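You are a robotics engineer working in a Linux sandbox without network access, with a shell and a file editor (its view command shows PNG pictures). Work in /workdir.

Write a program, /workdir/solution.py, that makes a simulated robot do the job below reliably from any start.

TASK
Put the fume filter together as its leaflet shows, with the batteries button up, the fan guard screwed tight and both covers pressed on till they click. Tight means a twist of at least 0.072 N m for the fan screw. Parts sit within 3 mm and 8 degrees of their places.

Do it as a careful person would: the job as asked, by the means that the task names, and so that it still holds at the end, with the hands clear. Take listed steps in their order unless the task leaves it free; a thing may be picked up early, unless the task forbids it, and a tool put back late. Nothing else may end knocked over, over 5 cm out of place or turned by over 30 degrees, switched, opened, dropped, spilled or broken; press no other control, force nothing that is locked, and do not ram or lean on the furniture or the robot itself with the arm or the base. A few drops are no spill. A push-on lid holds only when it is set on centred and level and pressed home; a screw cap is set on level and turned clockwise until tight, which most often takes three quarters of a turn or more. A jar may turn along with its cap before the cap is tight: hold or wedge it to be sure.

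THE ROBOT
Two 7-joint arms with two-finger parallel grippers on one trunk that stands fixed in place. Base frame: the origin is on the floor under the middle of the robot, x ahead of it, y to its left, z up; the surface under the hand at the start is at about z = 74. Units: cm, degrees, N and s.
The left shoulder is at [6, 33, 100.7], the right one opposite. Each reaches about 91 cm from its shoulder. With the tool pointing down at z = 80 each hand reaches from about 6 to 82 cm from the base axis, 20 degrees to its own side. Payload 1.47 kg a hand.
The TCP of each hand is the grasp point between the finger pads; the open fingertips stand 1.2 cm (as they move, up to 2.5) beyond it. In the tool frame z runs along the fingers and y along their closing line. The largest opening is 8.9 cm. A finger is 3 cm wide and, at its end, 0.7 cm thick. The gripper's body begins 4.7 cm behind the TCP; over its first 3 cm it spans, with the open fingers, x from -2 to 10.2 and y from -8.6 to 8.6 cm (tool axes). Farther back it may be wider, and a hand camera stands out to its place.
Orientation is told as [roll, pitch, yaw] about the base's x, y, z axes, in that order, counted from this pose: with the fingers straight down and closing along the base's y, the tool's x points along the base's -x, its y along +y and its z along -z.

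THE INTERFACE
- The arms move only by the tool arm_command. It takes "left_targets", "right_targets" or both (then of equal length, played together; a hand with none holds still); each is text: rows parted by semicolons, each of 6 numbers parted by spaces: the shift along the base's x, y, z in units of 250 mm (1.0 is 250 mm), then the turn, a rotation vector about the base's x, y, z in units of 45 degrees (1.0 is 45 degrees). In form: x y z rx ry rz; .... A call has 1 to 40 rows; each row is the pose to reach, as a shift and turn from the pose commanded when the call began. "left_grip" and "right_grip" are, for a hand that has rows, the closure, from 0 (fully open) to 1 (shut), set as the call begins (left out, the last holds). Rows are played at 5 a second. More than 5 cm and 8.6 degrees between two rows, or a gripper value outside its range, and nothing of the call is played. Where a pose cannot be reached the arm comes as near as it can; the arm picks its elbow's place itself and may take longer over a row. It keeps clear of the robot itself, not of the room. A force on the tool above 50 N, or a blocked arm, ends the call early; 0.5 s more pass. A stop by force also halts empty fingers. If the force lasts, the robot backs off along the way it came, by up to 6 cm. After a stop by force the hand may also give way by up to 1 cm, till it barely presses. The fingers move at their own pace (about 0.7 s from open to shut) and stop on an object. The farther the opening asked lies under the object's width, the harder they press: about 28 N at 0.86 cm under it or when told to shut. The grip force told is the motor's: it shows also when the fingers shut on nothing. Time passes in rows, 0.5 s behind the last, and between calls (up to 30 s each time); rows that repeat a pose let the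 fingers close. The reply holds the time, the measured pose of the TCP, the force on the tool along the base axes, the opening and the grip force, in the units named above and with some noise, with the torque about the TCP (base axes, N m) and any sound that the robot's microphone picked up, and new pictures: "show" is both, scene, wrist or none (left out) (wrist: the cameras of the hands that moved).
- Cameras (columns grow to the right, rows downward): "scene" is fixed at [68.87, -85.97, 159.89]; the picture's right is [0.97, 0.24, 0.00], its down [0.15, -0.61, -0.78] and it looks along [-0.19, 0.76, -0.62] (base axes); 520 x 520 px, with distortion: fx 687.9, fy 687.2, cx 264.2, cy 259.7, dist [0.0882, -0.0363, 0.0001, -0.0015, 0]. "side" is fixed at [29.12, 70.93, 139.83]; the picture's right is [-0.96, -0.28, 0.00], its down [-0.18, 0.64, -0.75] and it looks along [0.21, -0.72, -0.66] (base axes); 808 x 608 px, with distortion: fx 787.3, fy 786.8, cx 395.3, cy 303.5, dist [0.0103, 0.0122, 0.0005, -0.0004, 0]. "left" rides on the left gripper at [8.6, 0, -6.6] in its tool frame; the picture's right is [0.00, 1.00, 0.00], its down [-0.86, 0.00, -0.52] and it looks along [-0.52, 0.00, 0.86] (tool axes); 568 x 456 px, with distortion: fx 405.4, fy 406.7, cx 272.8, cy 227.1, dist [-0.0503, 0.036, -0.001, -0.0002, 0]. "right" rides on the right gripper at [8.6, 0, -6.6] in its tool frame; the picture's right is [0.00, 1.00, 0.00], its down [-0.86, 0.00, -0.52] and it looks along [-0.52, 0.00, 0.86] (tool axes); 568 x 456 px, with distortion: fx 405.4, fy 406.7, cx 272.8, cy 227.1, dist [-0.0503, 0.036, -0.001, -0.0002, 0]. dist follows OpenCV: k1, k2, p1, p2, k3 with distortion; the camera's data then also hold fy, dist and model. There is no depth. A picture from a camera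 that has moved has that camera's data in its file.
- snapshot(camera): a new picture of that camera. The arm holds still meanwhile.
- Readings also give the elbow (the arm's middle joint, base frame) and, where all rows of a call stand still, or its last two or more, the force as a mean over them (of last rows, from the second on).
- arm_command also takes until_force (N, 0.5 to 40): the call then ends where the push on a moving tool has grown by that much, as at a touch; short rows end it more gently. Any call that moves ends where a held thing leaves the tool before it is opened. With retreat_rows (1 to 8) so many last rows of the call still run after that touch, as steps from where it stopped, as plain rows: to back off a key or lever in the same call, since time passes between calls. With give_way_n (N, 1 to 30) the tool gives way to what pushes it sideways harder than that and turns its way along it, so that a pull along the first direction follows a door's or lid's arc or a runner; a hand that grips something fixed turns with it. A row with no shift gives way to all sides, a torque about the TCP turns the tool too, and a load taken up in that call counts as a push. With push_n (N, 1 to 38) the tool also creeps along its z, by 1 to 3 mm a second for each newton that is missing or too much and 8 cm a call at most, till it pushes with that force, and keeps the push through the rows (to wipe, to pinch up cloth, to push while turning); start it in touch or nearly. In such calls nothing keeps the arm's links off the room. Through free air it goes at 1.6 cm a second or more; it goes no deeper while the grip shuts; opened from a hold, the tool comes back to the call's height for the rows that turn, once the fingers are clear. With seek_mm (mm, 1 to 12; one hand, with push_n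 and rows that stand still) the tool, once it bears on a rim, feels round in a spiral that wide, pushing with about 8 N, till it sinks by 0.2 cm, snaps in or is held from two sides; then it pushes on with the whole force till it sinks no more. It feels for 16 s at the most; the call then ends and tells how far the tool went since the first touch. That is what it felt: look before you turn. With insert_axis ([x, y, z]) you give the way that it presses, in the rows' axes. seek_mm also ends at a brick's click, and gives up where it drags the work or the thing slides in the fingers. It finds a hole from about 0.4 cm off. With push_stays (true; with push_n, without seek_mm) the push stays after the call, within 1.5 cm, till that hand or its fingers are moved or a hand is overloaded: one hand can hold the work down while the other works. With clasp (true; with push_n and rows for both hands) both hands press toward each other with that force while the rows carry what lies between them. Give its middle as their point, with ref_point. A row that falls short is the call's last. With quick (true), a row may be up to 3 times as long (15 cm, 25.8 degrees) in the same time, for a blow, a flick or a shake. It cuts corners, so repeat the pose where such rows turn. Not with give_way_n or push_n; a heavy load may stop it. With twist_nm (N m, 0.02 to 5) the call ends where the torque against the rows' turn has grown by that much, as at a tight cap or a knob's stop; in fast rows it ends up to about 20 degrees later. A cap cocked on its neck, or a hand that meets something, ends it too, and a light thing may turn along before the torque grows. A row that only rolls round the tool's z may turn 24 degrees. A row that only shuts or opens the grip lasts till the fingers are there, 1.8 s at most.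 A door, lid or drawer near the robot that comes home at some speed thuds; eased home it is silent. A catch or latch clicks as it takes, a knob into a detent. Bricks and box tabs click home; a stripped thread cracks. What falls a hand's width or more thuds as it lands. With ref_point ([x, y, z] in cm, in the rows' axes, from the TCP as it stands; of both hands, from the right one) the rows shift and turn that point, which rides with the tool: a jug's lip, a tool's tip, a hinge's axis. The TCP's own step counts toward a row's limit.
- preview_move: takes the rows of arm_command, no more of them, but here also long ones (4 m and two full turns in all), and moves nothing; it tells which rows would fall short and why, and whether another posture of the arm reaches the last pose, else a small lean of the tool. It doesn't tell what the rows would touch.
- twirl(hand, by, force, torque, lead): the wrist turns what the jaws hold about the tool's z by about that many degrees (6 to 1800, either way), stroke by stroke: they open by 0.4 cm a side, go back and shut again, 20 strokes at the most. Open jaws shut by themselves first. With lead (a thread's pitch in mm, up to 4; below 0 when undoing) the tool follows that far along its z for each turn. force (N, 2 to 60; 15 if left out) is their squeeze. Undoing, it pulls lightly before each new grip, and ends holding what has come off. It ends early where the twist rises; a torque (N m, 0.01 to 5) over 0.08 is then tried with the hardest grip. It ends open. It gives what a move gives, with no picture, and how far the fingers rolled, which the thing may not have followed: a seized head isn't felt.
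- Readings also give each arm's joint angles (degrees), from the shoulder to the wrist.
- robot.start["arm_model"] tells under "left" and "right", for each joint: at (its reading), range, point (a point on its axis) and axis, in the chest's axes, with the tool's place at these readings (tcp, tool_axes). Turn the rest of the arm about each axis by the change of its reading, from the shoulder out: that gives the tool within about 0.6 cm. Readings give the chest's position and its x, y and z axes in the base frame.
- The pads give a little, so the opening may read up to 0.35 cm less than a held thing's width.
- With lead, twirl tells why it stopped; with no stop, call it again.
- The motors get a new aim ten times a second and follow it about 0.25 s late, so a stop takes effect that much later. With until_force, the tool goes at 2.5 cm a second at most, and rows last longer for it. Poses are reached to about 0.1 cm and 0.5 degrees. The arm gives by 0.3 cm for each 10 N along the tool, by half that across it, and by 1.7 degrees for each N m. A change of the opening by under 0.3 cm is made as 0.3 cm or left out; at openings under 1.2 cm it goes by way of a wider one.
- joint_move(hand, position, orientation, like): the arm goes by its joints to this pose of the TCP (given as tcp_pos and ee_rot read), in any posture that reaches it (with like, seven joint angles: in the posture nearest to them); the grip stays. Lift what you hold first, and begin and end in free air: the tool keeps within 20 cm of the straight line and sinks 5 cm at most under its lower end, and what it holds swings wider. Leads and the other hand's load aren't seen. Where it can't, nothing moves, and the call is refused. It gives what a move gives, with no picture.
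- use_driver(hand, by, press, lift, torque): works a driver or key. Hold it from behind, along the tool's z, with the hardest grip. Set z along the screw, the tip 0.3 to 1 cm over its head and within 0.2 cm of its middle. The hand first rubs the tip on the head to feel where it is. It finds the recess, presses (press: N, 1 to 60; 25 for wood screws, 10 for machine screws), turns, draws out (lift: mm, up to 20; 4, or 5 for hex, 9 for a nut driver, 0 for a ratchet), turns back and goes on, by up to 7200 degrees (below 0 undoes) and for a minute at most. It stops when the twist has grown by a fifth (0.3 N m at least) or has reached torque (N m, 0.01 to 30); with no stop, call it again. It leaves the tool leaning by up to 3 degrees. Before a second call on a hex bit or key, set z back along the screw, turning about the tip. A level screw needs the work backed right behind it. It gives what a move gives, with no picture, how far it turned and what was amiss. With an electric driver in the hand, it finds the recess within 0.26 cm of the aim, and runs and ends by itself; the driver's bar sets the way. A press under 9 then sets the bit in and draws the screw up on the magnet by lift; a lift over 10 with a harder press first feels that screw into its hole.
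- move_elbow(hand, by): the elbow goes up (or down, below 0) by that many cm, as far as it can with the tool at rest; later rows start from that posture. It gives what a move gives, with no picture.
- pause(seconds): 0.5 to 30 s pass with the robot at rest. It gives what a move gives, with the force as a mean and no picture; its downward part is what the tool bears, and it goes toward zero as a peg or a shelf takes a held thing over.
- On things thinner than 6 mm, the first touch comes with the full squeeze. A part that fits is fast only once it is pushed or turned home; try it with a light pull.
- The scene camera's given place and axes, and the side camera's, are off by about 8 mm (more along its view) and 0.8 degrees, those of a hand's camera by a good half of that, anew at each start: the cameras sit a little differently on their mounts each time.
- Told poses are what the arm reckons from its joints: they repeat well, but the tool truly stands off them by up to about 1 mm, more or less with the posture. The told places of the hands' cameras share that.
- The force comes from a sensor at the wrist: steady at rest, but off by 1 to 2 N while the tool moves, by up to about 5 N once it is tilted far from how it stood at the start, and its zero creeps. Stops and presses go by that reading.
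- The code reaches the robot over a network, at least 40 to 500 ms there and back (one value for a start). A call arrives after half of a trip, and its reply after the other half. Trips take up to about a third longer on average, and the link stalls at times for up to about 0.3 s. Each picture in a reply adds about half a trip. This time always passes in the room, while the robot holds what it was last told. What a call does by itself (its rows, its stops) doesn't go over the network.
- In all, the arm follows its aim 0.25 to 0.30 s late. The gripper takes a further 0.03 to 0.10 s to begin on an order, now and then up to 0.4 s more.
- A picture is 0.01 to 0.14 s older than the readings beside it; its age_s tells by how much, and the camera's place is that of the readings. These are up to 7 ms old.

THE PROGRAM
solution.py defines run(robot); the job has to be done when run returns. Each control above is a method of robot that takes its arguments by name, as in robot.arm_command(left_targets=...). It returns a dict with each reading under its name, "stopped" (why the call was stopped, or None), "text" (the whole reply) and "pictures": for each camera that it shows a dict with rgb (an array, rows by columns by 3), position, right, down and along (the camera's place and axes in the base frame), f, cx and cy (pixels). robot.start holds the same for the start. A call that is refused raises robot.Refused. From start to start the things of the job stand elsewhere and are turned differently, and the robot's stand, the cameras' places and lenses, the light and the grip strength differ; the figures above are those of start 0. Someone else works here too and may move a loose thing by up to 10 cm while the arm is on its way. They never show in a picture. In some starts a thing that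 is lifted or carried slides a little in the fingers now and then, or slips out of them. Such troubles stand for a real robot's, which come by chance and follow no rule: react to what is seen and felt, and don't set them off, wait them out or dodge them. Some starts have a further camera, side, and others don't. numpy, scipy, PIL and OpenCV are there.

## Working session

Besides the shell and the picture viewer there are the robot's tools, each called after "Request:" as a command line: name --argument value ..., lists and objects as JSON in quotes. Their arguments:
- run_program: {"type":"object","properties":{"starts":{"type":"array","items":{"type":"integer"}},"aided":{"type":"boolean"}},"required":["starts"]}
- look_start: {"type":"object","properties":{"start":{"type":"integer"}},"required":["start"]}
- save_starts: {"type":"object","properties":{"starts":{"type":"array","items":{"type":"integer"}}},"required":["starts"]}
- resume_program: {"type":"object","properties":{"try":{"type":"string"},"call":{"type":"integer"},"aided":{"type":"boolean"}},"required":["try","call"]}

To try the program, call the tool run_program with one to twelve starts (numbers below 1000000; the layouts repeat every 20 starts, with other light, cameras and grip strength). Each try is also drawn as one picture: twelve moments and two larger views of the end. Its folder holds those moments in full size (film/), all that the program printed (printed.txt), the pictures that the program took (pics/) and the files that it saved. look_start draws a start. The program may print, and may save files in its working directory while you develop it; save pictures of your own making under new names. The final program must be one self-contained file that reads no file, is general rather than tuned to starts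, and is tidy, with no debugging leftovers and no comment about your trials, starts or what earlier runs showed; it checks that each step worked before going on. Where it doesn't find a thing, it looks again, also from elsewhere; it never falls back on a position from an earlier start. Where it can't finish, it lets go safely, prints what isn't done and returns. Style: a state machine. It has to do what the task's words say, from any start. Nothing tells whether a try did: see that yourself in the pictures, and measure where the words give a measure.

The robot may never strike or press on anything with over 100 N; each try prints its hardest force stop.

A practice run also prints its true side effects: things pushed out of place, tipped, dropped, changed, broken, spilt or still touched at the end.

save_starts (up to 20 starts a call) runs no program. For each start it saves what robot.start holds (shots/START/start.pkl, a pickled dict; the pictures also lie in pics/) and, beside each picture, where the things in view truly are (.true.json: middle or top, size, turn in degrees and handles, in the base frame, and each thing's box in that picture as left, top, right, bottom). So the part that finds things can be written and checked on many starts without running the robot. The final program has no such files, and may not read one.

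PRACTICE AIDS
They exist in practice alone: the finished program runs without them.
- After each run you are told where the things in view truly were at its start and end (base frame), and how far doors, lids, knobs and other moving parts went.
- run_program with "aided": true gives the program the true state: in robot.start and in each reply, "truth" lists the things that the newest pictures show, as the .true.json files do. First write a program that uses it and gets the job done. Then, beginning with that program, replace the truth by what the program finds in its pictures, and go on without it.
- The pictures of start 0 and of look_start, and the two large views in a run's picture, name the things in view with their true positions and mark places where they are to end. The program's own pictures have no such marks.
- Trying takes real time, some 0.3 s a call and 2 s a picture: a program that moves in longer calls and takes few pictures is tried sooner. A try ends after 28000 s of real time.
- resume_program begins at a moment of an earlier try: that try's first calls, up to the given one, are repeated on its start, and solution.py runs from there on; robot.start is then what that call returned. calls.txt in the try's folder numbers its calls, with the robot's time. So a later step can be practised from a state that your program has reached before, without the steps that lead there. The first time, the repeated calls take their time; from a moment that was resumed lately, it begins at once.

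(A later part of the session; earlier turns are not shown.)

```bash
cd /workdir; diff -r src bak/src_29_2320 && echo same; cat src/head.py src/a_geometry.py src/b_robot_model.py src/d_things.py
```

```text
same
"""Puts the fume filter together in the leaflet's order: batteries, dust filter, carbon cartridges,
fan, guard, screws, covers.

The hands' cameras are calibrated on the housing. Parts are found by their colours and placed by
fitting edge models to the pictures. Each one is taken by sight, measured in the fingers, lowered
into its seat by feel and looked at afterwards. The state machine is the class Job at the end.
"""
import contextlib
import copy
import enum
import functools
import itertools
import math
from dataclasses import dataclass, field, replace

import cv2
import numpy as np
from scipy import ndimage
from scipy.spatial.transform import Rotation

# --------------------------------------------------------------------------- geometry
# A pose is a 4 x 4 matrix. Lengths are in cm, angles in degrees.

X, Y, Z = np.eye(3)


def unit(v):
    v = np.asarray(v, float)
    return v / np.maximum(np.linalg.norm(v, axis=-1, keepdims=True), 1e-12)


def shift(x=0.0, y=0.0, z=0.0):
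    pose = np.eye(4)
    pose[:3, 3] = x, y, z
    return pose


def turn(axis, degrees):
    pose = np.eye(4)
    pose[:3, :3] = cv2.Rodrigues(unit(axis) * math.radians(degrees))[0]
    return pose


def nudge(step):
    """The pose of six numbers: a shift and a rotation vector."""
    pose = shift(*step[:3])
    pose[:3, :3] = cv2.Rodrigues(np.radians(step[3:]))[0]
    return pose


def rotation_vector(matrix):
    return Rotation.from_matrix(matrix[:3, :3]).as_rotvec(degrees=True)


def inverse(pose):
    back = np.eye(4)
    back[:3, :3] = pose[:3, :3].T
    back[:3, 3] = -pose[:3, :3].T @ pose[:3, 3]
    return back


def place(pose, points):
    return np.asarray(points, float) @ pose[:3, :3].T + pose[:3, 3]


def placed_at(pose, point):
    """The same orientation at another point."""
    moved = pose.copy()
    moved[:3, 3] = point
    return moved


def raised(pose, height):
    return shift(z=height) @ pose


def frame(z_axis, y_hint, origin=(0, 0, 0)):
    z_axis = unit(z_axis)
    x_axis = unit(np.cross(y_hint, z_axis))
    pose = shift(*origin)
    pose[:3, :3] = np.column_stack([x_axis, np.cross(z_axis, x_axis), z_axis])
    return pose


def angle_between(a, b):
    return math.degrees(math.acos(np.clip(np.dot(unit(a), unit(b)), -1.0, 1.0)))


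def distance(pose_a, pose_b):
    return float(np.linalg.norm(pose_a[:3, 3] - pose_b[:3, 3]))


def swivel(pose_a, pose_b):
    """The angle between the orientations of two poses."""
    return math.degrees(math.acos(np.clip(((pose_a[:3, :3] * pose_b[:3, :3]).sum() - 1) / 2, -1, 1)))


def compass(count):
    """Level unit vectors, evenly spread."""
    angles = np.linspace(0, 2 * np.pi, count, endpoint=False)
    return np.c_[np.cos(angles), np.sin(angles), np.zeros(count)]


DOWN = turn(Y, 180)  # the tool at roll, pitch and yaw zero
CUBE = np.array(list(itertools.product((-1.0, 1.0), repeat=3)))


class Boxes:
    """Oriented boxes: middles (n, 3), axes (n, 3, 3) as columns, half sizes (n, 3)."""

    def __init__(self, middles=(), axes=(), halves=()):
        self.middles = np.reshape(middles, (-1, 3)).astype(float)
        self.axes = np.reshape(axes, (-1, 3, 3)).astype(float)
        self.halves = np.reshape(halves, (-1, 3)).astype(float)

    @classmethod
    def spanning(cls, *spans):
        """Boxes along the axes, each given as (x0, x1, y0, y1, z0, z1)."""
        ends = np.reshape(spans, (-1, 3, 2))
        return cls(ends.mean(2), [np.eye(3)] * len(ends), np.abs(np.diff(ends)) / 2)

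    @classmethod
    def bar(cls, start, end, half_width, half_depth, side=X):
        """A box from one point to another, half_depth thick toward side."""
        axes = frame(np.subtract(end, start), side)[:3, :3]
        length = np.linalg.norm(np.subtract(end, start))
        return cls(np.add(start, end) / 2, axes, (half_width, half_depth, length / 2))

    @classmethod
    def rod(cls, radius, low, high):
        """A six-sided prism round the z axis."""
        slab = cls.spanning((-radius, radius, -0.5 * radius, 0.5 * radius, low, high))
        return slab + slab.at(turn(Z, 60)) + slab.at(turn(Z, 120))

    def __add__(self, other):
        return Boxes(np.r_[self.middles, other.middles], np.r_[self.axes, other.axes],
                     np.r_[self.halves, other.halves])

    def at(self, pose):
        return Boxes(place(pose, self.middles), pose[:3, :3] @ self.axes, self.halves)

    def grown(self, margin):
        return Boxes(self.middles, self.axes, self.halves + margin)

    def corners(self):
        return self.middles[:, None] + (CUBE * self.halves[:, None]) @ self.axes.swapaxes(1, 2)

    def gap(self, other, far=3.0):
        """The least distance to the other boxes, up to far; below zero where they overlap."""
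        apart = other.middles[None] - self.middles[:, None]
        spans = [np.abs(b.axes) @ b.halves[..., None] for b in (self, other)]
        near = (np.abs(apart) < spans[0][:, None, :, 0] + spans[1][None, :, :, 0] + far).all(2)
        mine, theirs = np.nonzero(near)
        if not len(mine):
            return far
        a, b = self.axes[mine].swapaxes(1, 2), other.axes[theirs].swapaxes(1, 2)
        crossed = unit(np.cross(a[:, :, None], b[:, None]).reshape(-1, 9, 3) + 1e-9)
        tests = np.concatenate([a, b, crossed], 1)
        gaps = (np.abs(tests @ apart[mine, theirs][..., None])
                - np.abs(tests @ self.axes[mine]) @ self.halves[mine][..., None]
                - np.abs(tests @ other.axes[theirs]) @ other.halves[theirs][..., None])
        return min(far, float(gaps.max(1).min()))

    def crossings(self, starts, ways):
        """For each box and line, at which multiples of its way the line enters and leaves the box."""
        origin, ray = (starts - self.middles[:, None]) @ self.axes, ways @ self.axes
        ray = np.where(np.abs(ray) < 1e-9, 1e-9, ray)
        one, two = (-self.halves[:, None] - origin) / ray, (self.halves[:, None] - origin) / ray
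        return np.minimum(one, two).max(2), np.maximum(one, two).min(2)

    def hide(self, eye, points):
        """Which points lie behind or in one of the boxes, as seen from eye."""
        enter, leave = self.crossings(eye, points - eye)
        return ((enter < leave) & (enter < 1) & (leave > 0)).any(0)

    def tops(self, points):
        """How high the boxes reach on the plumb line through each point."""
        enter, leave = self.crossings(points, Z[None])
        return points[:, 2] + np.where(enter < leave, leave, -np.inf).max(0)

# --------------------------------------------------------------------------- the robot's shape

HANDS = ("right", "left")
SIDE = {"right": -1.0, "left": 1.0}
OPEN = 8.89
LENS = frame((-0.5158, 0, 0.8567), (-0.8567, 0, -0.5158), (8.6, 0, -6.6))  # camera in the tool
UPPER_ARM, FOREARM, WRIST_OFFSET, WRIST_TO_TCP = (5.25, 29.3), (-7.75, 34.25), 7.6, 24.7
JOINT_RANGE = np.array([[-170, 170], [-110, 112], [-170, 170], [32, 170],
                        [-170, 170], [14, 165], [-168, 168]])
OTHER_SHOULDER = {hand: Boxes.spanning((-2, 14, -25 * side, -41 * side, 60, 108)) for hand, side in SIDE.items()}
TRUNK = sum(OTHER_SHOULDER.values(), Boxes.spanning((-12, 14, -45, 45, 0, 75)))


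def fingertip(width):
    """How far the fingertips stand beyond the TCP at an opening."""
    return math.sqrt(5.5 ** 2 - (width / 2 - 0.9) ** 2) - 3.0


@functools.lru_cache(maxsize=256)
def finger_boxes(width):
    tip, inner = fingertip(width), width / 2
    boxes = Boxes()
    for side in (-1, 1):
        boxes += Boxes.spanning(
            (-1.55, 1.55, side * inner, side * (inner + 0.72), tip - 1.2, tip),
            (-1.6, 1.6, side * inner, side * (inner + 1.35), tip - 4.4, tip - 1.2))
    return boxes


@functools.lru_cache(maxsize=256)
def tip_corners(width):
    """The corners of the fingertips, at an opening and at a slightly wider one."""
    return (finger_boxes(width) + finger_boxes(min(OPEN, width + 1))).corners()[::2].reshape(-1, 3)


@functools.lru_cache(maxsize=256)
def hand_boxes(width):
    """The fingers' links, the gripper's body and the camera, in the tool frame."""
    tip, inner = fingertip(width), width / 2
    boxes = Boxes()
    for side in (-1, 1):
        boxes += Boxes.bar((0, side * (inner + 0.7), tip - 3.9),
                           (0, side * (inner + 3.0), tip - 6.6), 1.0, 1.6)
    return (boxes + Boxes.bar((3, 0, -12.8), (8.5, 0, -8.8), 0.7, 0.7, Y)
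            + Boxes.spanning((-2.6, 2.6, -5.4, 5.4, -7.7, -4.7), (-3.8, 3.8, -5.4, 5.4, -19, -7.7),
                             (-6.1, -3.0, -2.5, 2.5, -12.3, -7.8))
            + Boxes.spanning((-1.5, 1.5, -1.3, 1.3, -3.0, 0.0)).at(LENS))


def posture(hand, tool):
    """Joint angles with the elbow up and the arm's joints in the room; None out of reach."""
    mirror = np.diag([1.0, -SIDE[hand], 1.0, 1.0])
    tool = mirror @ tool @ mirror
    shoulder, way = np.array([6.0, -33.0, 100.7]), tool[:3, 2]
    flange = tool[:3, 3] - WRIST_TO_TCP * way - shoulder
    upper, fore = math.hypot(*UPPER_ARM), math.hypot(*FOREARM)
    forearm = unit([flange[0], flange[1], -0.3 * np.linalg.norm(flange)])
    for _ in range(12):
        wrist = flange - WRIST_OFFSET * unit(forearm - forearm @ way * way)
        span = min(np.linalg.norm(wrist), upper + fore - 1e-6)
        bend = math.acos(max(-1.0, (span ** 2 - upper ** 2 - fore ** 2) / (2 * upper * fore)))
        swing = math.atan2(wrist[1], wrist[0])
        lean = (math.atan2(math.hypot(*wrist[:2]), wrist[2])
                - math.atan2(fore * math.sin(bend), upper + fore * math.cos(bend)))
        pitch = lean + bend - math.atan2(*FOREARM)
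        out = np.array([math.cos(swing), math.sin(swing), 0.0])
        forearm = unit(0.4 * forearm + math.sin(pitch) * out + math.cos(pitch) * Z)
    swing, pitch, lift = np.degrees([swing, pitch, lean - math.atan2(*UPPER_ARM)])
    rest = (turn(Y, -pitch) @ turn(Z, -swing) @ tool @ turn(Z, 180))[:3, :3]
    angles = np.r_[swing, lift, 0.0, pitch - lift, np.degrees(
        [math.atan2(rest[1, 2], rest[0, 2]), math.acos(min(1.0, rest[2, 2])),
         math.atan2(rest[2, 1], -rest[2, 0])])]
    if (angles < JOINT_RANGE[:, 0]).any() or (angles > JOINT_RANGE[:, 1]).any():
        return None
    elbow = upper * (math.sin(lean) * out + math.cos(lean) * Z)
    return angles, place(mirror, shoulder + np.array([elbow, wrist, flange]))


def arm_boxes(joints, tool):
    """Forearm and wrist, from the elbow, the wrist's middle and the last joint."""
    elbow, wrist, flange = joints
    across = np.cross(flange - wrist, tool[:3, 2])
    return (Boxes.bar(elbow, wrist, 5.5, 5.5, across)
            + Boxes.bar(wrist - 4.5 * unit(flange - wrist), flange, 4.8, 7.0, across)
            + Boxes.bar(flange - 4 * tool[:3, 2], flange + 7 * tool[:3, 2], 4.2, 4.2, across))


def forward(hand, angles):
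    """The tool's pose and the arm's joints, as posture gives them, at these joint angles."""
    mirror = np.diag([1.0, -SIDE[hand], 1.0, 1.0])
    elbow = (shift(6, -33, 100.7) @ turn(Z, angles[0]) @ turn(Y, angles[1]) @ turn(Z, angles[2])
             @ shift(UPPER_ARM[0], 0, UPPER_ARM[1]) @ turn(Y, angles[3]))
    wrist = elbow @ shift(FOREARM[0], 0, FOREARM[1]) @ turn(Z, angles[4]) @ turn(Y, angles[5])
    flange = wrist @ shift(x=-WRIST_OFFSET)
    tool = flange @ turn(Z, angles[6] + 180) @ shift(z=WRIST_TO_TCP)
    return mirror @ tool @ mirror, place(mirror, [p[:3, 3] for p in (elbow, wrist, flange)])


def inward(hand, pose):
    """The level way from a pose toward the hand's shoulder."""
    return unit((np.array([6.0, 33 * SIDE[hand], 0.0]) - pose[:3, 3]) * (1, 1, 0))


def within_reach(hand, pose):
    """The pose, drawn toward the shoulder if the arm does not quite reach it."""
    return next((drawn for way in range(6) if posture(hand, drawn := shift(*way * inward(hand, pose)) @ pose)), pose)


def facing(hand, yaw, pitch=0.0):
    """The tool pointing down, turned inward by yaw; at a pitch of 31 its camera looks down."""
    return turn(Z, SIDE[hand] * yaw) @ turn(Y, pitch) @ DOWN


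def aimed_at(attitude, point, away):
    """The tool's pose, in this attitude, whose camera sees a point from so far away."""
    camera = placed_at(attitude, (0, 0, 0)) @ LENS
    return placed_at(attitude, point - away * camera[:3, 2] - camera[:3, 3])


# --------------------------------------------------------------------------- the things
# The housing's frame lies in the middle of its deck, with x toward the fan.

DECK = 78.5  # the height at which the search for the housing begins
BOARD_TOP, TABLE_TOP, COLLAR, GUARD_TOP = -3.6, -4.5, 0.4, 1.73
FAN_X, SCREW_Y, WELL_X, WELL_Y = 5.5, 2.7, -7.4, 1.2
SLOTS = ((-4.4, 1.08), (-2.5, 1.68), (-0.3, 1.68))
SLOT_LENGTH = 4.68


def housing_edges():
    edges = Edges.rectangle(np.zeros(3), 18.4, 8.0) + Edges.ring(FAN_X * X, 1.99, 1)
    for side in (-1, 1):
        edges += Edges.ring(np.array([FAN_X, side * SCREW_Y, 0]), 0.245, 1)
        edges += Edges.ring(np.array([WELL_X, side * WELL_Y, COLLAR]), 0.935, 1)
    for x, width in SLOTS:
        edges += Edges.rectangle(np.array([x, 0, COLLAR]), width, SLOT_LENGTH, 1)
    return edges


HOUSING_EDGES = housing_edges()
HOUSING_BOXES = Boxes.spanning((-9.2, 9.2, -4, 4, BOARD_TOP, 0), (-5.2, 1.0, -2.6, 2.6, 0, COLLAR),
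                               (-8.7, -6.1, -2.45, 2.45, 0, COLLAR),
                               (2.65, 8.35, -2, 2, 0, COLLAR), (4, 7, -3.75, 3.75, 0, COLLAR))
BOARD = (-33, 33, -22, 11)
BOARD_BOXES = Boxes.spanning((*BOARD, TABLE_TOP, BOARD_TOP))
BENCH_BOXES = BOARD_BOXES + Boxes.spanning((-80, 80, -60, 60, -12, TABLE_TOP))
UNSEEN_BOXES = Boxes.spanning(  # whatever else may lie beyond the board's ends
    (-80, BOARD[0] - 4, -30, 20, TABLE_TOP, -0.3), (BOARD[1] + 4, 80, -30, 20, TABLE_TOP, -0.3))
BLOCK_BOXES = Boxes.spanning(  # the wooden blocks that are fixed to the board
    (-10.05, 10.05, -3.5, -1.5, BOARD_TOP, -2.9), (-10.05, 10.05, 1.5, 3.5, BOARD_TOP, -2.9),
    (-8.7, -6.7, -4.85, 4.85, BOARD_TOP, -2.9), (6.7, 8.7, -4.85, 4.85, BOARD_TOP, -2.9),
    (13.6, 19.4, -9.7, -7.3, BOARD_TOP, -2.3), (25.3, 27.7, -10.7, -8.3, BOARD_TOP, -0.6),
    (-27.7, -27.05, -7.2, -4.8, BOARD_TOP, -2.5), (-25.95, -25.3, -7.2, -4.8, BOARD_TOP, -2.5))
RACK = shift(16.5, -8.5, -2.3)  # the top of the block in whose holes a screw stands upright
RACK_HOLES = np.array([(-1.7, 0, 0), (1.7, 0, 0)])
RACK_EDGES = sum((Edges.ring(hole, 0.295, 1) for hole in RACK_HOLES), Edges.rectangle(0 * Z, 5.8, 2.4)).at(RACK)
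STAND_EDGES = (Edges.ring(0 * Z, 0.33, 1) + Edges.rectangle(0 * Z, 2.4, 2.4)).at(shift(26.5, -9.5, -0.6))
LEAFLET_WIDTH, LEAFLET_LENGTH, LEAFLET_SLOPE = 42.0, 30.0, 62.0
LEAFLET_BOXES = Boxes.spanning((-LEAFLET_WIDTH / 2, LEAFLET_WIDTH / 2, 0, LEAFLET_LENGTH, -1.5, 0))


@dataclass(eq=False)
class Grip:
    """A way to hold a part: the tool's pose in its frame, with the fingertips level with the
    point that is gripped; they go from least to most deeper."""
    pose: np.ndarray
    width: float
    least: float
    most: float
    cost: float
    fits: bool = False  # good for fitting the part into its seat

    @property
    def tilt(self):
        return angle_between(self.pose[:3, 2], -Z)

    def tool(self, depth):
        return self.pose @ shift(z=depth - fingertip(self.width))


def approach(across, tilt, offset=0.0, height=0.0, skew=0.0, lean=0.0):
    """The tool on an upright part: closing along one of its axes, tilted about that axis, turned by
    skew and tilted again by lean. It passes the point at a height on the part's axis by offset."""
    return frame(-Z, across, height * Z) @ turn(Y, -tilt) @ turn(Z, skew) @ turn(Y, -lean) @ shift(-offset)


@dataclass(eq=False)
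class Kind:
    name: str
    count: int
    size: tuple
    colours: tuple  # names of Shades, the most telling first
    edges: Edges
    skin: np.ndarray
    boxes: Boxes
    turns: list  # the rotations that leave it the same
    rests: list  # the rotations in which it stays on a level surface, the handiest first
    grips: list
    tell: Edges = Edges()  # the edges that tell its top from its foot
    trust: float = 0.15    # how much its colours count against its edges
    sharpness: float = 1.0  # how well its edges show, against those of a block
    bulk: Boxes = None     # of a hollow part, what nothing can reach into
    spares: tuple = ()     # more grips, for a part that has fallen into an awkward place

    @property
    def is_round(self):
        return self.turns is ROUND

    def hull(self):
        """The points on which it may rest."""
        return self.edges.points[::1 + len(self.edges.points) // 250]

    def resting(self, rest):
        """Its pose over a level surface on which it rests in this rotation."""
        return raised(rest, -place(rest, self.edges.points)[:, 2].min())


UPRIGHT, FLAT, ON_EDGE, UPSIDE_DOWN = np.eye(4), turn(Y, 90), turn(X, 90), turn(X, 180)
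ROUND = [turn(Z, yaw) for yaw in range(0, 360, 15)]
HALF_TURN = [UPRIGHT, turn(Z, 180)]
ANY_END = HALF_TURN + [UPSIDE_DOWN, turn(Y, 180)]
HEAD, SCREW_TIP = 1.05, -1.3  # the middle of a screw's head and its tip, along the screw


def block_grips(size, bite, fitting, axes=(0, 1)):
    """Grips of a block, at least bite deep; fitting gives the cost of each axis that may fit it."""
    least, most = bite - size[2] / 2, min(size[2] / 2, 2.4 - size[2] / 2)
    grips = [Grip(approach((X, Y)[axis], 0, offset), size[axis], least, most,
                  fitting.get(axis, 0.5) + abs(offset), axis in fitting)
             for axis in axes for offset in (0, 0.4, -0.4)]
    poses = [(approach((X, Y)[axis], side * tilt, offset), 1 + tilt / 30 + abs(offset))
             for axis in axes for side in (1, -1) for offset in (0, 0.6, -0.6)
             for tilt in (20, 35, 45, 60, 90, 120, 135, 180)]
    poses += [(approach((X, Y)[axis], 90, skew=skew, lean=lean), 5 + abs(lean) / 30)
              for axis in axes for skew in (90, -90) for lean in (0, 20, -20)]
    for pose, cost in poses:
        _, width, length = np.abs(pose[:3, :3].T) @ size
        grips.append(Grip(pose, width, bite - length / 2, min(0.6, 3.4 - length / 2), cost))
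    return grips


def spare_grips(size, bite, middle=0.0):
    """Grips of a block from all sides, also askew or by a corner."""
    grips, points = [], Edges.box(size).points
    for axis, side, tilt in itertools.product(range(3), (1, -1), range(0, 360, 15)):
        way = frame(np.eye(3)[axis - 1], side * np.eye(3)[axis]) @ turn(Y, tilt)
        sideways, _, along = place(inverse(way), points).T
        for share, skew in itertools.product((0, 0.5, -0.5, 1, -1), (0, 14, -14)):
            offset = share * (sideways.max() + 0.4)
            near = along[np.abs(sideways - offset) < 1.2].min()
            grips.append(Grip(shift(z=middle) @ way @ shift(offset) @ turn(Z, skew), size[axis], near + bite,
                              min(near + 2.2, along.min() + 4.5), abs(share) + abs(skew) / 14))
    return grips


def screw_grips():
    """With its head in the pads' corner, a screw goes in one move from lying to upright in the rack;
    from there it is fitted by its head from above. The other grips only move it."""
    grips = [Grip(approach(Y, tilt, -1.17, HEAD), 0.9, 0.15, 0.3, abs(tilt - 30) / 20, True)
             for tilt in (24, 28, 33, 38)]
    grips += [Grip(approach(Y, 0, 0, HEAD), 0.9, 0.2, 0.27, 0, True)]
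    slants = [(0, offset) for offset in (0, 0.8, -0.8, 1.25, -1.25)] + [
        (side * lean, side * 1.15) for lean in (12, 24, 40, 56) for side in (1, -1)]
    for (lean, offset), side in itertools.product(slants, (1, -1)):
        cost = 1 + abs(lean) / 20 + abs(offset) / 4
        grips += [Grip(approach(Y, side * 84, offset, HEAD, skew, lean), 0.9, 0.1, 0.47, cost + abs(skew) / 15)
                  for skew in (0, 20, -20, 40, -40)]
        grips += [Grip(approach(Y, 84, offset, 0, side * 90, lean), 2.6, 0.1, 0.47, cost + 4)]
    for height, side, skew in itertools.product((-0.8, -1.5, -2.2), (1, -1), (0, 20, -20, 40, -40)):  # by the shank
        grips += [Grip(approach(Y, side * 84, 0, height, skew), 0.48, -0.3, 0.4, 3 - height + abs(skew) / 15)]
    return grips


def block(name, count, size, colours, turns, bite, fitting, marks=Edges(), rounding=0.02):
    rests = [UPRIGHT, FLAT, ON_EDGE] + [UPSIDE_DOWN] * (turns is HALF_TURN)
    return Kind(name, count, size, colours, Edges.box(np.subtract(size, rounding)) + marks, box_skin(size),
                Boxes(np.zeros(3), np.eye(3), np.array(size) / 2), turns, rests, block_grips(size, bite, fitting),
                spares=spare_grips(size, bite))


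def cap(name, size, colours, bite, fitting, marks=Edges()):
    hollow = Edges.rectangle(-size[2] / 2 * Z, size[0] - 0.45, size[1] - 0.45, 1, -Z)
    top = Boxes((size[2] / 2 - 0.22) * Z, np.eye(3), (size[0] / 2, size[1] / 2, 0.22))
    solid = block(name, 1, size, colours, HALF_TURN, bite, fitting, marks, (0.04, 0.04, 0.07))
    return replace(solid, tell=hollow, bulk=top)


def opening_edges(top, *rings):
    """The openings in the top of the fan or its guard."""
    edges = Edges.ring(top * Z, 2.1, 1)
    for radius, dark in rings:
        edges += Edges.ring(top * Z, radius, dark)
    for side in (-1, 1):
        edges += Edges.ring(np.array([0, side * SCREW_Y, top]), 0.305, 1)
    return edges


BATTERY = Kind("battery", 2, (1.8, 1.8, 5.2), ("green",),
               Edges.cylinder(0.88, -2.55, 2.39) + Edges.ring(2.45 * Z, 0.69),
               round_skin(0.9, -2.6, 2.45, ends=False),
               Boxes.rod(0.88, -2.6, 2.42) + Boxes.spanning((-0.28, 0.28, -0.28, 0.28, 2.3, 2.6)), ROUND,
               [UPRIGHT, FLAT, UPSIDE_DOWN], block_grips((1.8, 1.8, 5.2), 1.0, {1: 0}, (1,)),
               tell=Edges.ring(2.6 * Z, 0.28, rim=True) + Edges.wall(0.28, 2.45, 2.6),
               spares=spare_grips((1.8, 1.8, 5.2), 1.1))
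FILTER = block("yellow filter", 1, (1.0, 4.6, 5.2), ("yellow",), ANY_END, 1.0, {0: 0, 1: 0.6})
FILTER.skin = FILTER.skin[(np.abs(FILTER.skin[:, 0, 1:]) > (1.9, 2.2)).any(1)]  # its frame alone is yellow
CARTRIDGE = block("carbon cartridge", 2, (1.6, 4.6, 5.2), ("dark",), ANY_END, 1.0, {1: 0})
FAN = block("fan", 1, (5.0, 6.8, 1.4), ("orange", "dark"), HALF_TURN, 0.6, {0: 0, 1: 0.2}, opening_edges(0.7))
FAN.sharpness = 0.88
GUARD = cap("fan guard", (5.6, 7.4, 0.9), ("grille",), 0.45, {0: 0, 1: 0.2},
            opening_edges(0.45, (1.73, -1), (1.5, 1), (1.17, -1), (0.95, 1)))
GUARD.skin = round_skin(2.0, -0.45, 0.45)[-12:]  # the grille alone tells it from the table
BLUE_COVER = cap("blue cover", (6.7, 5.7, 2.4), ("blue",), 1.0, {1: 0})
GREEN_COVER = cap("green cover", (3.1, 5.4, 2.4), ("green",), 1.0, {1: 0})
HEAD_EDGES = Edges.cylinder(0.45, 0.82, 1.28, 0.1)
SHANK_EDGES = (Edges.wall(0.24, -1.2, 0.8, spacing=0.12) + Edges.ring(SCREW_TIP * Z, 0.16, normal=-Z, rim=True)
               + Edges(core=Boxes.rod(0.39, 0.84, 1.26)))
SCREW = Kind("screw", 2, (0.9, 0.9, 2.6), ("shiny",), HEAD_EDGES + SHANK_EDGES,
             np.r_[round_skin(0.45, 0.8, 1.3, 0.2), round_skin(0.24, SCREW_TIP, 0.8, 0.2, False)],
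             Boxes.rod(0.45, 0.8, 1.3) + Boxes.rod(0.24, SCREW_TIP, 0.8), ROUND,
             [turn(Y, 84), UPSIDE_DOWN], screw_grips(), trust=0.3)


def driver_edges():
    """The handle is square with round corners, black between a yellow collar and cap; the bit is dark."""
    def body(heights, radii, outs, borders):
        return Edges.skin(np.multiply.outer(radii, outs) + np.multiply.outer(heights, Z)[:, None], borders)

    outs = compass(36)
    square = outs / (np.abs(outs) ** 2.8).sum(1, keepdims=True) ** (1 / 2.8) * (0.96, 1.02, 1)
    handle = body([-0.25, 0.05, 0.3, 0.77, 1.0, 1.25, 1.5, 1.8, 2.1, 2.4, 2.7, 3.0, 3.3, 3.6,
                   3.95, 4.25, 4.45, 4.6, 4.69, 4.74],
                  [1.24, 1.34, 1.31, 1.25, 1.32, 1.41, 1.47, 1.54, 1.57, 1.59, 1.59, 1.59, 1.59, 1.6,
                   1.61, 1.53, 1.34, 1.07, 0.58, 0.02], square, {3: 1, 14: -1})
    shaft = body(np.r_[-4.6, np.arange(-4.35, -0.3, 0.27)], [0.1] + [0.28] * 5 + [0.26] * 10, outs, {5: -1})
    return (handle + shaft + Edges.ring(-0.25 * Z, 1.3, normal=-Z, rim=True)
            + Edges(core=Boxes.rod(1.05, -0.2, 4.4) + Boxes.rod(1.33, 1.9, 4.1)))


DRIVER_TIP = -4.75
DRIVER = Kind("screwdriver", 1, (3.1, 3.3, 9.5), ("yellow", "dark"), driver_edges(),
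              np.r_[round_skin(1.6, 1.3, 4.6, 0.6), round_skin(1.3, -0.25, 1.3, 0.6, False)],
              Boxes.rod(1.7, 1.4, 4.75) + Boxes.rod(1.35, -0.3, 1.4) + Boxes.rod(0.3, DRIVER_TIP, -0.3),
              HALF_TURN, [turn(Y, 85), turn(X, 85)],
              [Grip(approach(across, tilt, 0, 2.9), 3.3, 1.0 - abs(tilt) / 60,
                    2.2 - abs(tilt) / 40, abs(tilt) / 20, abs(tilt) < 90)
               for across in (X, Y) for tilt in (0, 30, -30, 45, -45, 60, -60, 90, -90)],
              sharpness=0.72, spares=[grip for grip in spare_grips((3.2, 3.2, 2.6), 1.8, 2.8) if grip.width > 3])
INSERTS, COVERS, THIN = (BATTERY, FILTER, CARTRIDGE), (BLUE_COVER, GREEN_COVER), (SCREW, DRIVER)
KINDS = (DRIVER, FAN, BLUE_COVER, GREEN_COVER, GUARD, BATTERY, CARTRIDGE, FILTER, SCREW)  # as searched for
STAND = shift(26.5, -9.5, BOARD_TOP - DRIVER_TIP)


@dataclass(eq=False)
class Part:
    kind: Kind
    pose: np.ndarray
    fitted: bool = False

    @property
    def boxes(self):
        return self.kind.boxes.at(self.pose)


@dataclass(eq=False)
class Step:
    """A part goes into its seat, which is given in the housing's frame."""
    kind: Kind
    seat: np.ndarray
    entry: float                  # how far over its seat the part meets the rim
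    slack: float                  # how far over the place of letting go it counts as inside
    fall: float = 0.0             # how far over its seat it is let go
    floor: float = COLLAR + 0.05  # the height that the fingers stay over
    holder: Edges = None          # the block that has the seat, unless the housing has it
    part: Part = None             # the part, once it is in the seat
    tight: bool = False           # of a screw
    presses: int = 0              # how often the part was pressed on from above


def leaflet_steps():
    blocks = [(BATTERY, WELL_X, side * WELL_Y) for side in (1, -1)]
    blocks += [(kind, x, 0) for kind, (x, _) in zip((FILTER, CARTRIDGE, CARTRIDGE), SLOTS)]
    return ([Step(kind, shift(x, y, -0.6), 3.6, 2.8) for kind, x, y in blocks]
            + [Step(FAN, shift(FAN_X, 0, 0.7), 0.4, 0.17), Step(GUARD, shift(FAN_X, 0, 1.28), 0.57, 0.17)]
            + [Step(SCREW, shift(FAN_X, side * SCREW_Y, 1.2), GUARD_TOP + 0.1, 0.3) for side in (1, -1)]
            + [Step(DRIVER, STAND, 3.0, 1.0, holder=STAND_EDGES),
               Step(BLUE_COVER, shift(-2.1, 0, 1.2), 2.0, 0.22), Step(GREEN_COVER, shift(WELL_X, 0, 1.2), 1.85, 0.22)])


RACK_STEPS = [Step(SCREW, RACK @ shift(*hole), 1.3, 0.3, 0.55, BOARD_TOP, RACK_EDGES) for hole in RACK_HOLES]
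```

```bash
cd /workdir; sed -n 1,330p src/i_job.py
```

```text
# --------------------------------------------------------------------------- the job

class State(enum.Enum):
    CALIBRATE = enum.auto()
    SURVEY = enum.auto()
    PLAN = enum.auto()
    TAKE = enum.auto()
    DRIVE = enum.auto()
    FIT = enum.auto()
    PRESS = enum.auto()
    CHECK = enum.auto()
    SET_DOWN = enum.auto()
    DRAG = enum.auto()
    LOCATE = enum.auto()
    REVIEW = enum.auto()
    RECOVER = enum.auto()
    FINISH = enum.auto()
    END = enum.auto()


FIRST_LOOKS = ((55, -6, 32), (55, -6, 42), (55, -18, 36), (55, 8, 36), (44, 0, 36))
CALIBRATION_VIEWS = ((90, 31, 28), (0, 0, 20), (90, 0, 18), (90, 31, 19), (180, 15, 20), (270, 0, 18),
                     (0, -15, 22), (180, 35, 22), (90, 50, 20), (225, 20, 20))
SURVEY_ATTITUDES = ((90, 31), (0, 5), (90, 0))
PECKS = 0.13 * np.array([(0, 0), (-1, 0), (1, 0), (-0.3, -1), (0.3, 1), (-2, 0), (2, 0), (-1, 1), (1, -1)])
MOST_SETBACKS = 10             # for each step
SNUG, TIGHTENING = 0.04, 0.11  # N m: by the fingers, and by the driver
PITCH = 0.8                    # mm
MOST_OFF_AXIS = 0.9            # how far the driver may have slid off the tool's axis
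TIGHT_TIP = 2.0                # the height of the driver's tip in a screw that is all the way down


class Job:
    """The state machine: each state is a method that returns the next state."""

    def __init__(self, robot):
        self.robot, self.world = robot, World()
        self.rig = Rig(robot, self.world)
        self.steps = leaflet_steps()
        self.state = State.CALIBRATE
        self.calibrated = False
        self.surveys = self.setbacks = self.redone = 0
        self.survey_due = 3                           # at so many setbacks all is looked over anew
        self.part = self.transfer = self.then = None  # what is being moved, how, and to what end
        self.detour = None                            # the step that stands a screw in the rack
        self.located = None                           # a part that was lost and has just been found again

    @property
    def arm(self):
        return self.rig.arm

    @property
    def step(self):
        return self.detour or next((step for step in self.steps if not step.part), None)

    @property
    def loose_screws(self):
        return [step for step in self.steps if step.kind is SCREW and not step.tight]

    def planner(self, part, gone=()):
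        """A planner for a part, on the bench as it is or as it would be with some other parts gone."""
        world = copy.copy(self.world)
        world.parts = [other for other in world.parts if other not in gone]
        return Planner(world if gone else self.world, part, {hand: arm.aim for hand, arm in self.rig.arms.items()})

    def run(self):
        while self.state is not State.END:
            checkpoint(self)  #DEV
            try:
                self.state = getattr(self, self.state.name.lower())()
            except Exception as trouble:  # whatever goes wrong, the held part is to be put down safely
                isinstance(trouble, Trouble) or note("BUG", __import__("traceback").format_exc())  #DEV
                print(f"{self.state.name.lower()}, {self.step.kind.name if self.step else 'end'}: {trouble}")
                note("TROUBLE", trouble)  #DEV
                self.setbacks += 1
                self.state = State.RECOVER
            if self.setbacks > MOST_SETBACKS and self.state is not State.END:
                self.state = State.FINISH if self.setbacks <= MOST_SETBACKS + 3 else State.END
        self.report()

    def report(self):
        undone = [step.kind.name for step in self.steps if not step.part]
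        undone += ["tightening a screw"] * len(self.loose_screws)
        print("Not done: " + ", ".join(undone) if undone else "The fume filter is put together.")

    # ----- finding things

    def calibrate(self):
        """Finds the housing, and from it how the cameras and fingers of both hands sit."""
        world, rig = self.world, self.rig
        for hand in reversed(HANDS):
            rig.arms[hand].set_opening(OPEN)
            rig.arms[hand].swing(parked(hand))
        rig.arm = rig.arms["right"]
        x, y, away = FIRST_LOOKS[self.setbacks % len(FIRST_LOOKS)]
        self.arm.swing(aimed_at(facing("right", 90, 31), np.array([x, y, DECK]), away))
        housing, match = spot_housing(self.arm.look())
        if match < 0.4:
            raise Trouble("the housing is not seen")
        world.housing, world.leaflet = housing, housing @ shift(0, 13.5, TABLE_TOP) @ turn(X, LEAFLET_SLOPE)
        for hand in HANDS:
            mount = rig.arms[hand].mount = Mount()
            poses = [aimed_at(facing(hand, yaw, pitch), world.housing[:3, 3], away + self.setbacks)
                     for yaw, pitch, away in CALIBRATION_VIEWS]
            poses = [pose for pose in poses if Space(world, hand).room(pose, OPEN) > 0.3][:6]
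            housing = calibrate(rig.views_from(hand, poses), world.housing) if poses else None
            if housing is None:
                raise Trouble("the housing is not seen clearly")
            if hand == "right":
                world.housing = housing
            mount.base = world.housing @ inverse(housing)
        self.calibrated, self.setbacks = True, 0
        return State.SURVEY

    def survey(self):
        """Looks over the whole bench, each time from other places, and takes stock of the loose parts."""
        world, rig, views, self.detour = self.world, self.rig, [], None
        yaw, pitch = SURVEY_ATTITUDES[self.surveys % len(SURVEY_ATTITUDES)]
        end = 30 + 3 * (self.surveys % 4)
        for hand in sorted(HANDS, key=lambda hand: hand != self.arm.hand):
            spots = [(-SIDE[hand] * x, y, BOARD_TOP) for y, xs in ((4, (2, 16, end)), (-13, (end, 16, 2)))
                     for x in xs]
            poses = [rig.outlook(hand, yaw, pitch, spot, 28) for spot in place(world.housing, spots)]
            views += rig.views_from(hand, [pose for pose in poses if pose is not None])
        if self.surveys:
            world.follow(views)
        elif (foot := spot_leaflet(views, world.housing)) is not None:
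            world.leaflet = foot
        self.surveys, self.survey_due, world.obstacles = self.surveys + 1, self.setbacks + 3, Boxes()
        world.parts = [part for part in world.parts if part.fitted
                       or not (part is self.part or Search(world, part.kind, views, part).misses(part.pose))]
        self.part = None
        for kind in KINDS:
            self.take_stock(kind, views)
        if world.loose(self.step.kind) or world.lying_on_housing():
            return State.PLAN
        world.mishaps.clear()
        self.part = Part(self.step.kind, world.housing @ self.step.seat)
        if self.is_seated(self.step, self.part, rig.views_of(self.part.pose[:3, 3])):
            world.parts.append(self.part)
            return State.PRESS if self.part.kind in COVERS else self.step_done()
        self.part = None
        raise Trouble("the part is not found")

    def take_stock(self, kind, views):
        """Finds the parts of a kind in the views; a doubtful find is looked at from close by."""
        world, shunned = self.world, []
        if kind is DRIVER and not any(part.kind is DRIVER for part in world.parts):
            pose, merit = Search(world, kind, views).in_stand()
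            note("driver", six(inverse(world.housing) @ pose), merit)  #DEV
            if merit > 0.4:
                world.parts.append(Part(kind, pose))
        thorough = self.surveys > 1 and kind is self.step.kind
        while sum(part.kind is kind for part in world.parts) < kind.count and len(shunned) < 3:
            found = Search(world, kind, views).best(thorough or bool(shunned), shunned)
            if not found or found[1] < 0.15:
                return
            note("found", kind.name, six(inverse(world.housing) @ found[0]), round(found[1], 2))  #DEV
            part = Part(kind, found[0])
            world.parts.append(part)
            if not (found[1] > 0.5 and world.stands_plainly(part) or self.inspect(part)):
                world.parts.remove(part)
                shunned.append(found[0])

    def inspect(self, part, point=None, away=19):
        """Looks for a part from several sides, round a point or its last known place.
        Returns whether it is found."""
        point = part.pose[:3, 3] if point is None else point
        seats = [raised(self.world.housing @ step.seat, over) for step in self.steps
                 if step.kind is part.kind and not step.part for over in np.arange(0, step.entry, 1.4)]
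        for _ in range(3):
            views = self.rig.views_of(point, away)
            search = Search(self.world, part.kind, views, part)
            hints = [pose for pose in [part.pose] + seats if np.linalg.norm(pose[:3, 3] - point) < 5]
            found = views and search.near(point, hints)
            note("inspect", part.kind.name, found and (six(inverse(self.world.housing) @ found[0]), round(found[1], 2)))  #DEV
            if not found or found[1] < (0.4 if away < 25 else 0.2):
                return False
            part.pose = search.righted(found[0], views)
            for view in views: show(view, part.kind.edges, part.pose, "inspect")  #DEV
            if away < 25 and np.linalg.norm(part.pose[:3, 3] - point) < 1.5 + max(part.kind.size) / 2:
                return True
            point, away = part.pose[:3, 3], 19
        return False

    def locate(self):
        """Finds the part in hand again: in its seat, near its last place, or by a new survey."""
        world, part, step = self.world, self.part, self.step
        seat = world.housing @ step.seat
        if part.kind is step.kind and distance(part.pose, seat) < 8:
            views = self.rig.views_of(place(seat, part.kind.size[2] / 2 * Z))
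            if self.is_seated(step, part, views):
                return State.PRESS if part.kind in COVERS else self.step_done()
        point = np.r_[part.pose[:2, 3], world.floor(part.pose[None, :3, 3], part) + 1]
        if self.inspect(part, point) or self.inspect(part, point, 32):
            self.located = part
            return State.PRESS if step.presses < 2 and self.is_stuck(step, part) else State.PLAN
        return State.SURVEY

    def is_stuck(self, step, part):
        """Whether a part stands upright in a step's seat, well past the rim."""
        pose = inverse(self.world.housing @ step.seat) @ part.pose
        return (part.kind is step.kind and part.kind in INSERTS + COVERS and pose[2, 2] > 0.99
                and np.linalg.norm(pose[:2, 3]) < 0.3 and pose[2, 3] < step.entry - 0.8)

    def is_seated(self, step, part, views):
        """Whether the views show a part in a step's seat; if so, its pose is set to that."""
        if not views:
            return False
        self.world.follow(views)
        kind, seat = part.kind, self.world.housing @ step.seat
        search = Search(self.world, kind, views, part)
        if step in RACK_STEPS:
            seat, merit = search.in_rack() or (seat, 0.0)
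            seated = merit > 0.4
        elif kind is SCREW:
            seated = self.world.has_screw(seat, views)
        elif kind is DRIVER:
            seat, merit = search.in_stand()
            seated = merit > 0.4
            note("seated?", six(inverse(self.world.housing) @ seat), round(merit, 2))  #DEV
        else:
            pose, merit = search.fitted(seat, views, (0.1, 0.1, 0.3, 1.5, 1.5, 1.5))
            off, turned = (0.22, 2.5) if kind in COVERS + (FAN, GUARD) else (0.3, 5)
            seated = (merit > 0.4 and distance(pose, seat) < off and swivel(pose, seat) < turned
                      and not search.is_seen_through(seat))
            note("seated?", six(inverse(seat) @ pose), round(merit, 2)); show(views[0], kind.edges, pose, "seat")  #DEV
        if seated:
            part.pose = seat
        return seated

    def review(self):
        """Sees whether the guard, or else the bare fan, is still in its seat; if not, it is to fit again."""
        stack = [step for step in self.steps if step.kind in (FAN, GUARD) and step.part][-1:]
        screws = [step for step in self.steps if step.kind is SCREW and step.part]
        views = stack and self.rig.views_of(stack[0].part.pose[:3, 3])
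        if not views or any(self.is_seated(step, step.part, views) for step in stack + screws):
            self.world.in_doubt = False
            return State.PLAN
        for step in screws:
            self.take_back(step)
        self.part, stack[0].part = stack[0].part, None
        self.part.fitted, self.world.in_doubt = False, self.part.kind is GUARD
        self.redone += 1
        return State.PLAN if self.inspect(self.part) else State.SURVEY

    def take_back(self, step):
        self.world.parts.remove(step.part)
        step.part, step.tight = None, False
        self.redone += 1

    # ----- moving a part

    def plan(self):
        """Picks a transfer: into the seat, else to a better place, else of a neighbour out of the way.
        What lies on the housing is taken first."""
        self.detour = None
        step, lying = self.step, self.world.lying_on_housing()
        if step is None:
            return State.FINISH
        if self.world.in_doubt and not lying:
            return State.REVIEW
        planners = [self.planner(part) for part in lying[:1] or self.world.loose(step.kind)]
        if not planners or self.setbacks >= self.survey_due:
            self.part = None
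            return State.SURVEY
        self.part, self.transfer = planners[0].part, None
        if self.part.kind is step.kind and (step.kind is DRIVER or not (lying[1:] or self.world.in_doubt)):
            self.plan_step(planners)
        if not self.transfer:
            self.plan_staging(planners)
        if not self.transfer:
            raise Trouble("there is no way to take the part")
        self.part = self.transfer.part
        t = self.transfer; note("plan", self.part.kind.name, t.hand, self.then.name, "rack" * bool(self.detour), "tilt", t.grip and round(t.grip.tilt), "spare" * (t.grip in t.part.kind.spares), "w", t.grip and t.grip.width, round(t.opening, 1), "cost", round(t.cost, 2), six(inverse(self.world.housing) @ t.pose), six(t.goal))  #DEV
        return State.DRAG if self.then is State.DRAG else State.TAKE

    def plan_step(self, planners):
        """Looks for a transfer that does the step, or else stands its screw in the rack."""
        step = self.step
        if step.kind is DRIVER and self.loose_screws:
            self.transfer, self.then = planners[0].driving([s.part.pose for s in self.loose_screws]), State.DRIVE
        for target in [step] + (self.world.free_racks() if step.kind is SCREW else []):
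            if not self.transfer:
                self.transfer, self.then = cheapest(planner.fitting(target) for planner in planners), State.FIT
                self.detour = target if self.transfer and target is not step else None

    def plan_staging(self, planners):
        """Looks for a transfer to a free place: of the part, or else of one that is in the way; else for a drag."""
        world, kind, step = self.world, self.part.kind, self.next_step(self.part)
        self.transfer, self.then = first(planner.staging(step) for planner in planners), State.SET_DOWN
        if self.transfer:
            return
        needed = self.part.boxes + (SCREW.boxes.at(world.housing @ RACK).grown(2) if kind is SCREW else Boxes())
        gaps = {part: part.boxes.gap(needed, 7) for part in world.parts
                if not part.fitted and part is not self.part and part.kind is not DRIVER}
        near = [part for part in sorted(gaps, key=gaps.get) if gaps[part] < 6]
        if near and self.planner(self.part, near).staging(step):
            self.transfer = first(self.planner(part).staging(self.next_step(part)) for part in near)
        if not self.transfer:
            self.transfer, self.then = planners[0].dragging(), State.DRAG

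    def next_step(self, part):
        """The step that a loose part is to do next."""
        if part.kind is SCREW:
            return (self.world.free_racks(part) or RACK_STEPS)[0]
        return next(step for step in self.steps if step.kind is part.kind and not step.part)

    def sight(self, slack):
        """Looks at the part that is to be taken, and moves the grip along with it. Returns whether it is seen."""
        transfer, view = self.transfer, self.arm.look()
        pose, merit = Search(self.world, self.part.kind, [view], self.part).track(transfer.pose, [view])
        note("sight", six(shift(*-transfer.pose[:3, 3]) @ pose @ inverse(transfer.pose) @ shift(*transfer.pose[:3, 3])), round(merit, 2)); show(view, self.part.kind.edges, pose, "sight")  #DEV
        seen = merit > 0.4 and distance(pose, transfer.pose) < slack
        if seen:
            transfer.take = pose @ inverse(transfer.pose) @ transfer.take
            transfer.pose = self.part.pose = pose
        return seen

    def aim_at_holder(self):
        """Corrects the goal by a view from above: the tilted hand will see the rack or the stand edge on."""
        world, rig, hand = self.world, self.rig, self.arm.hand
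        point = (world.housing @ self.step.seat)[:3, 3]
        poses = (rig.outlook(hand, yaw, pitch, point, 17) for pitch in (31, 10) for yaw in (90, 45, 135))
        views = rig.views_from(hand, [pose for pose in poses if pose is not None][:1])
        moved = world.holder_shift(self.step, views) if views else None
        if moved is not None:
            self.transfer.goal = inverse(world.housing) @ moved @ world.housing @ self.transfer.goal
```

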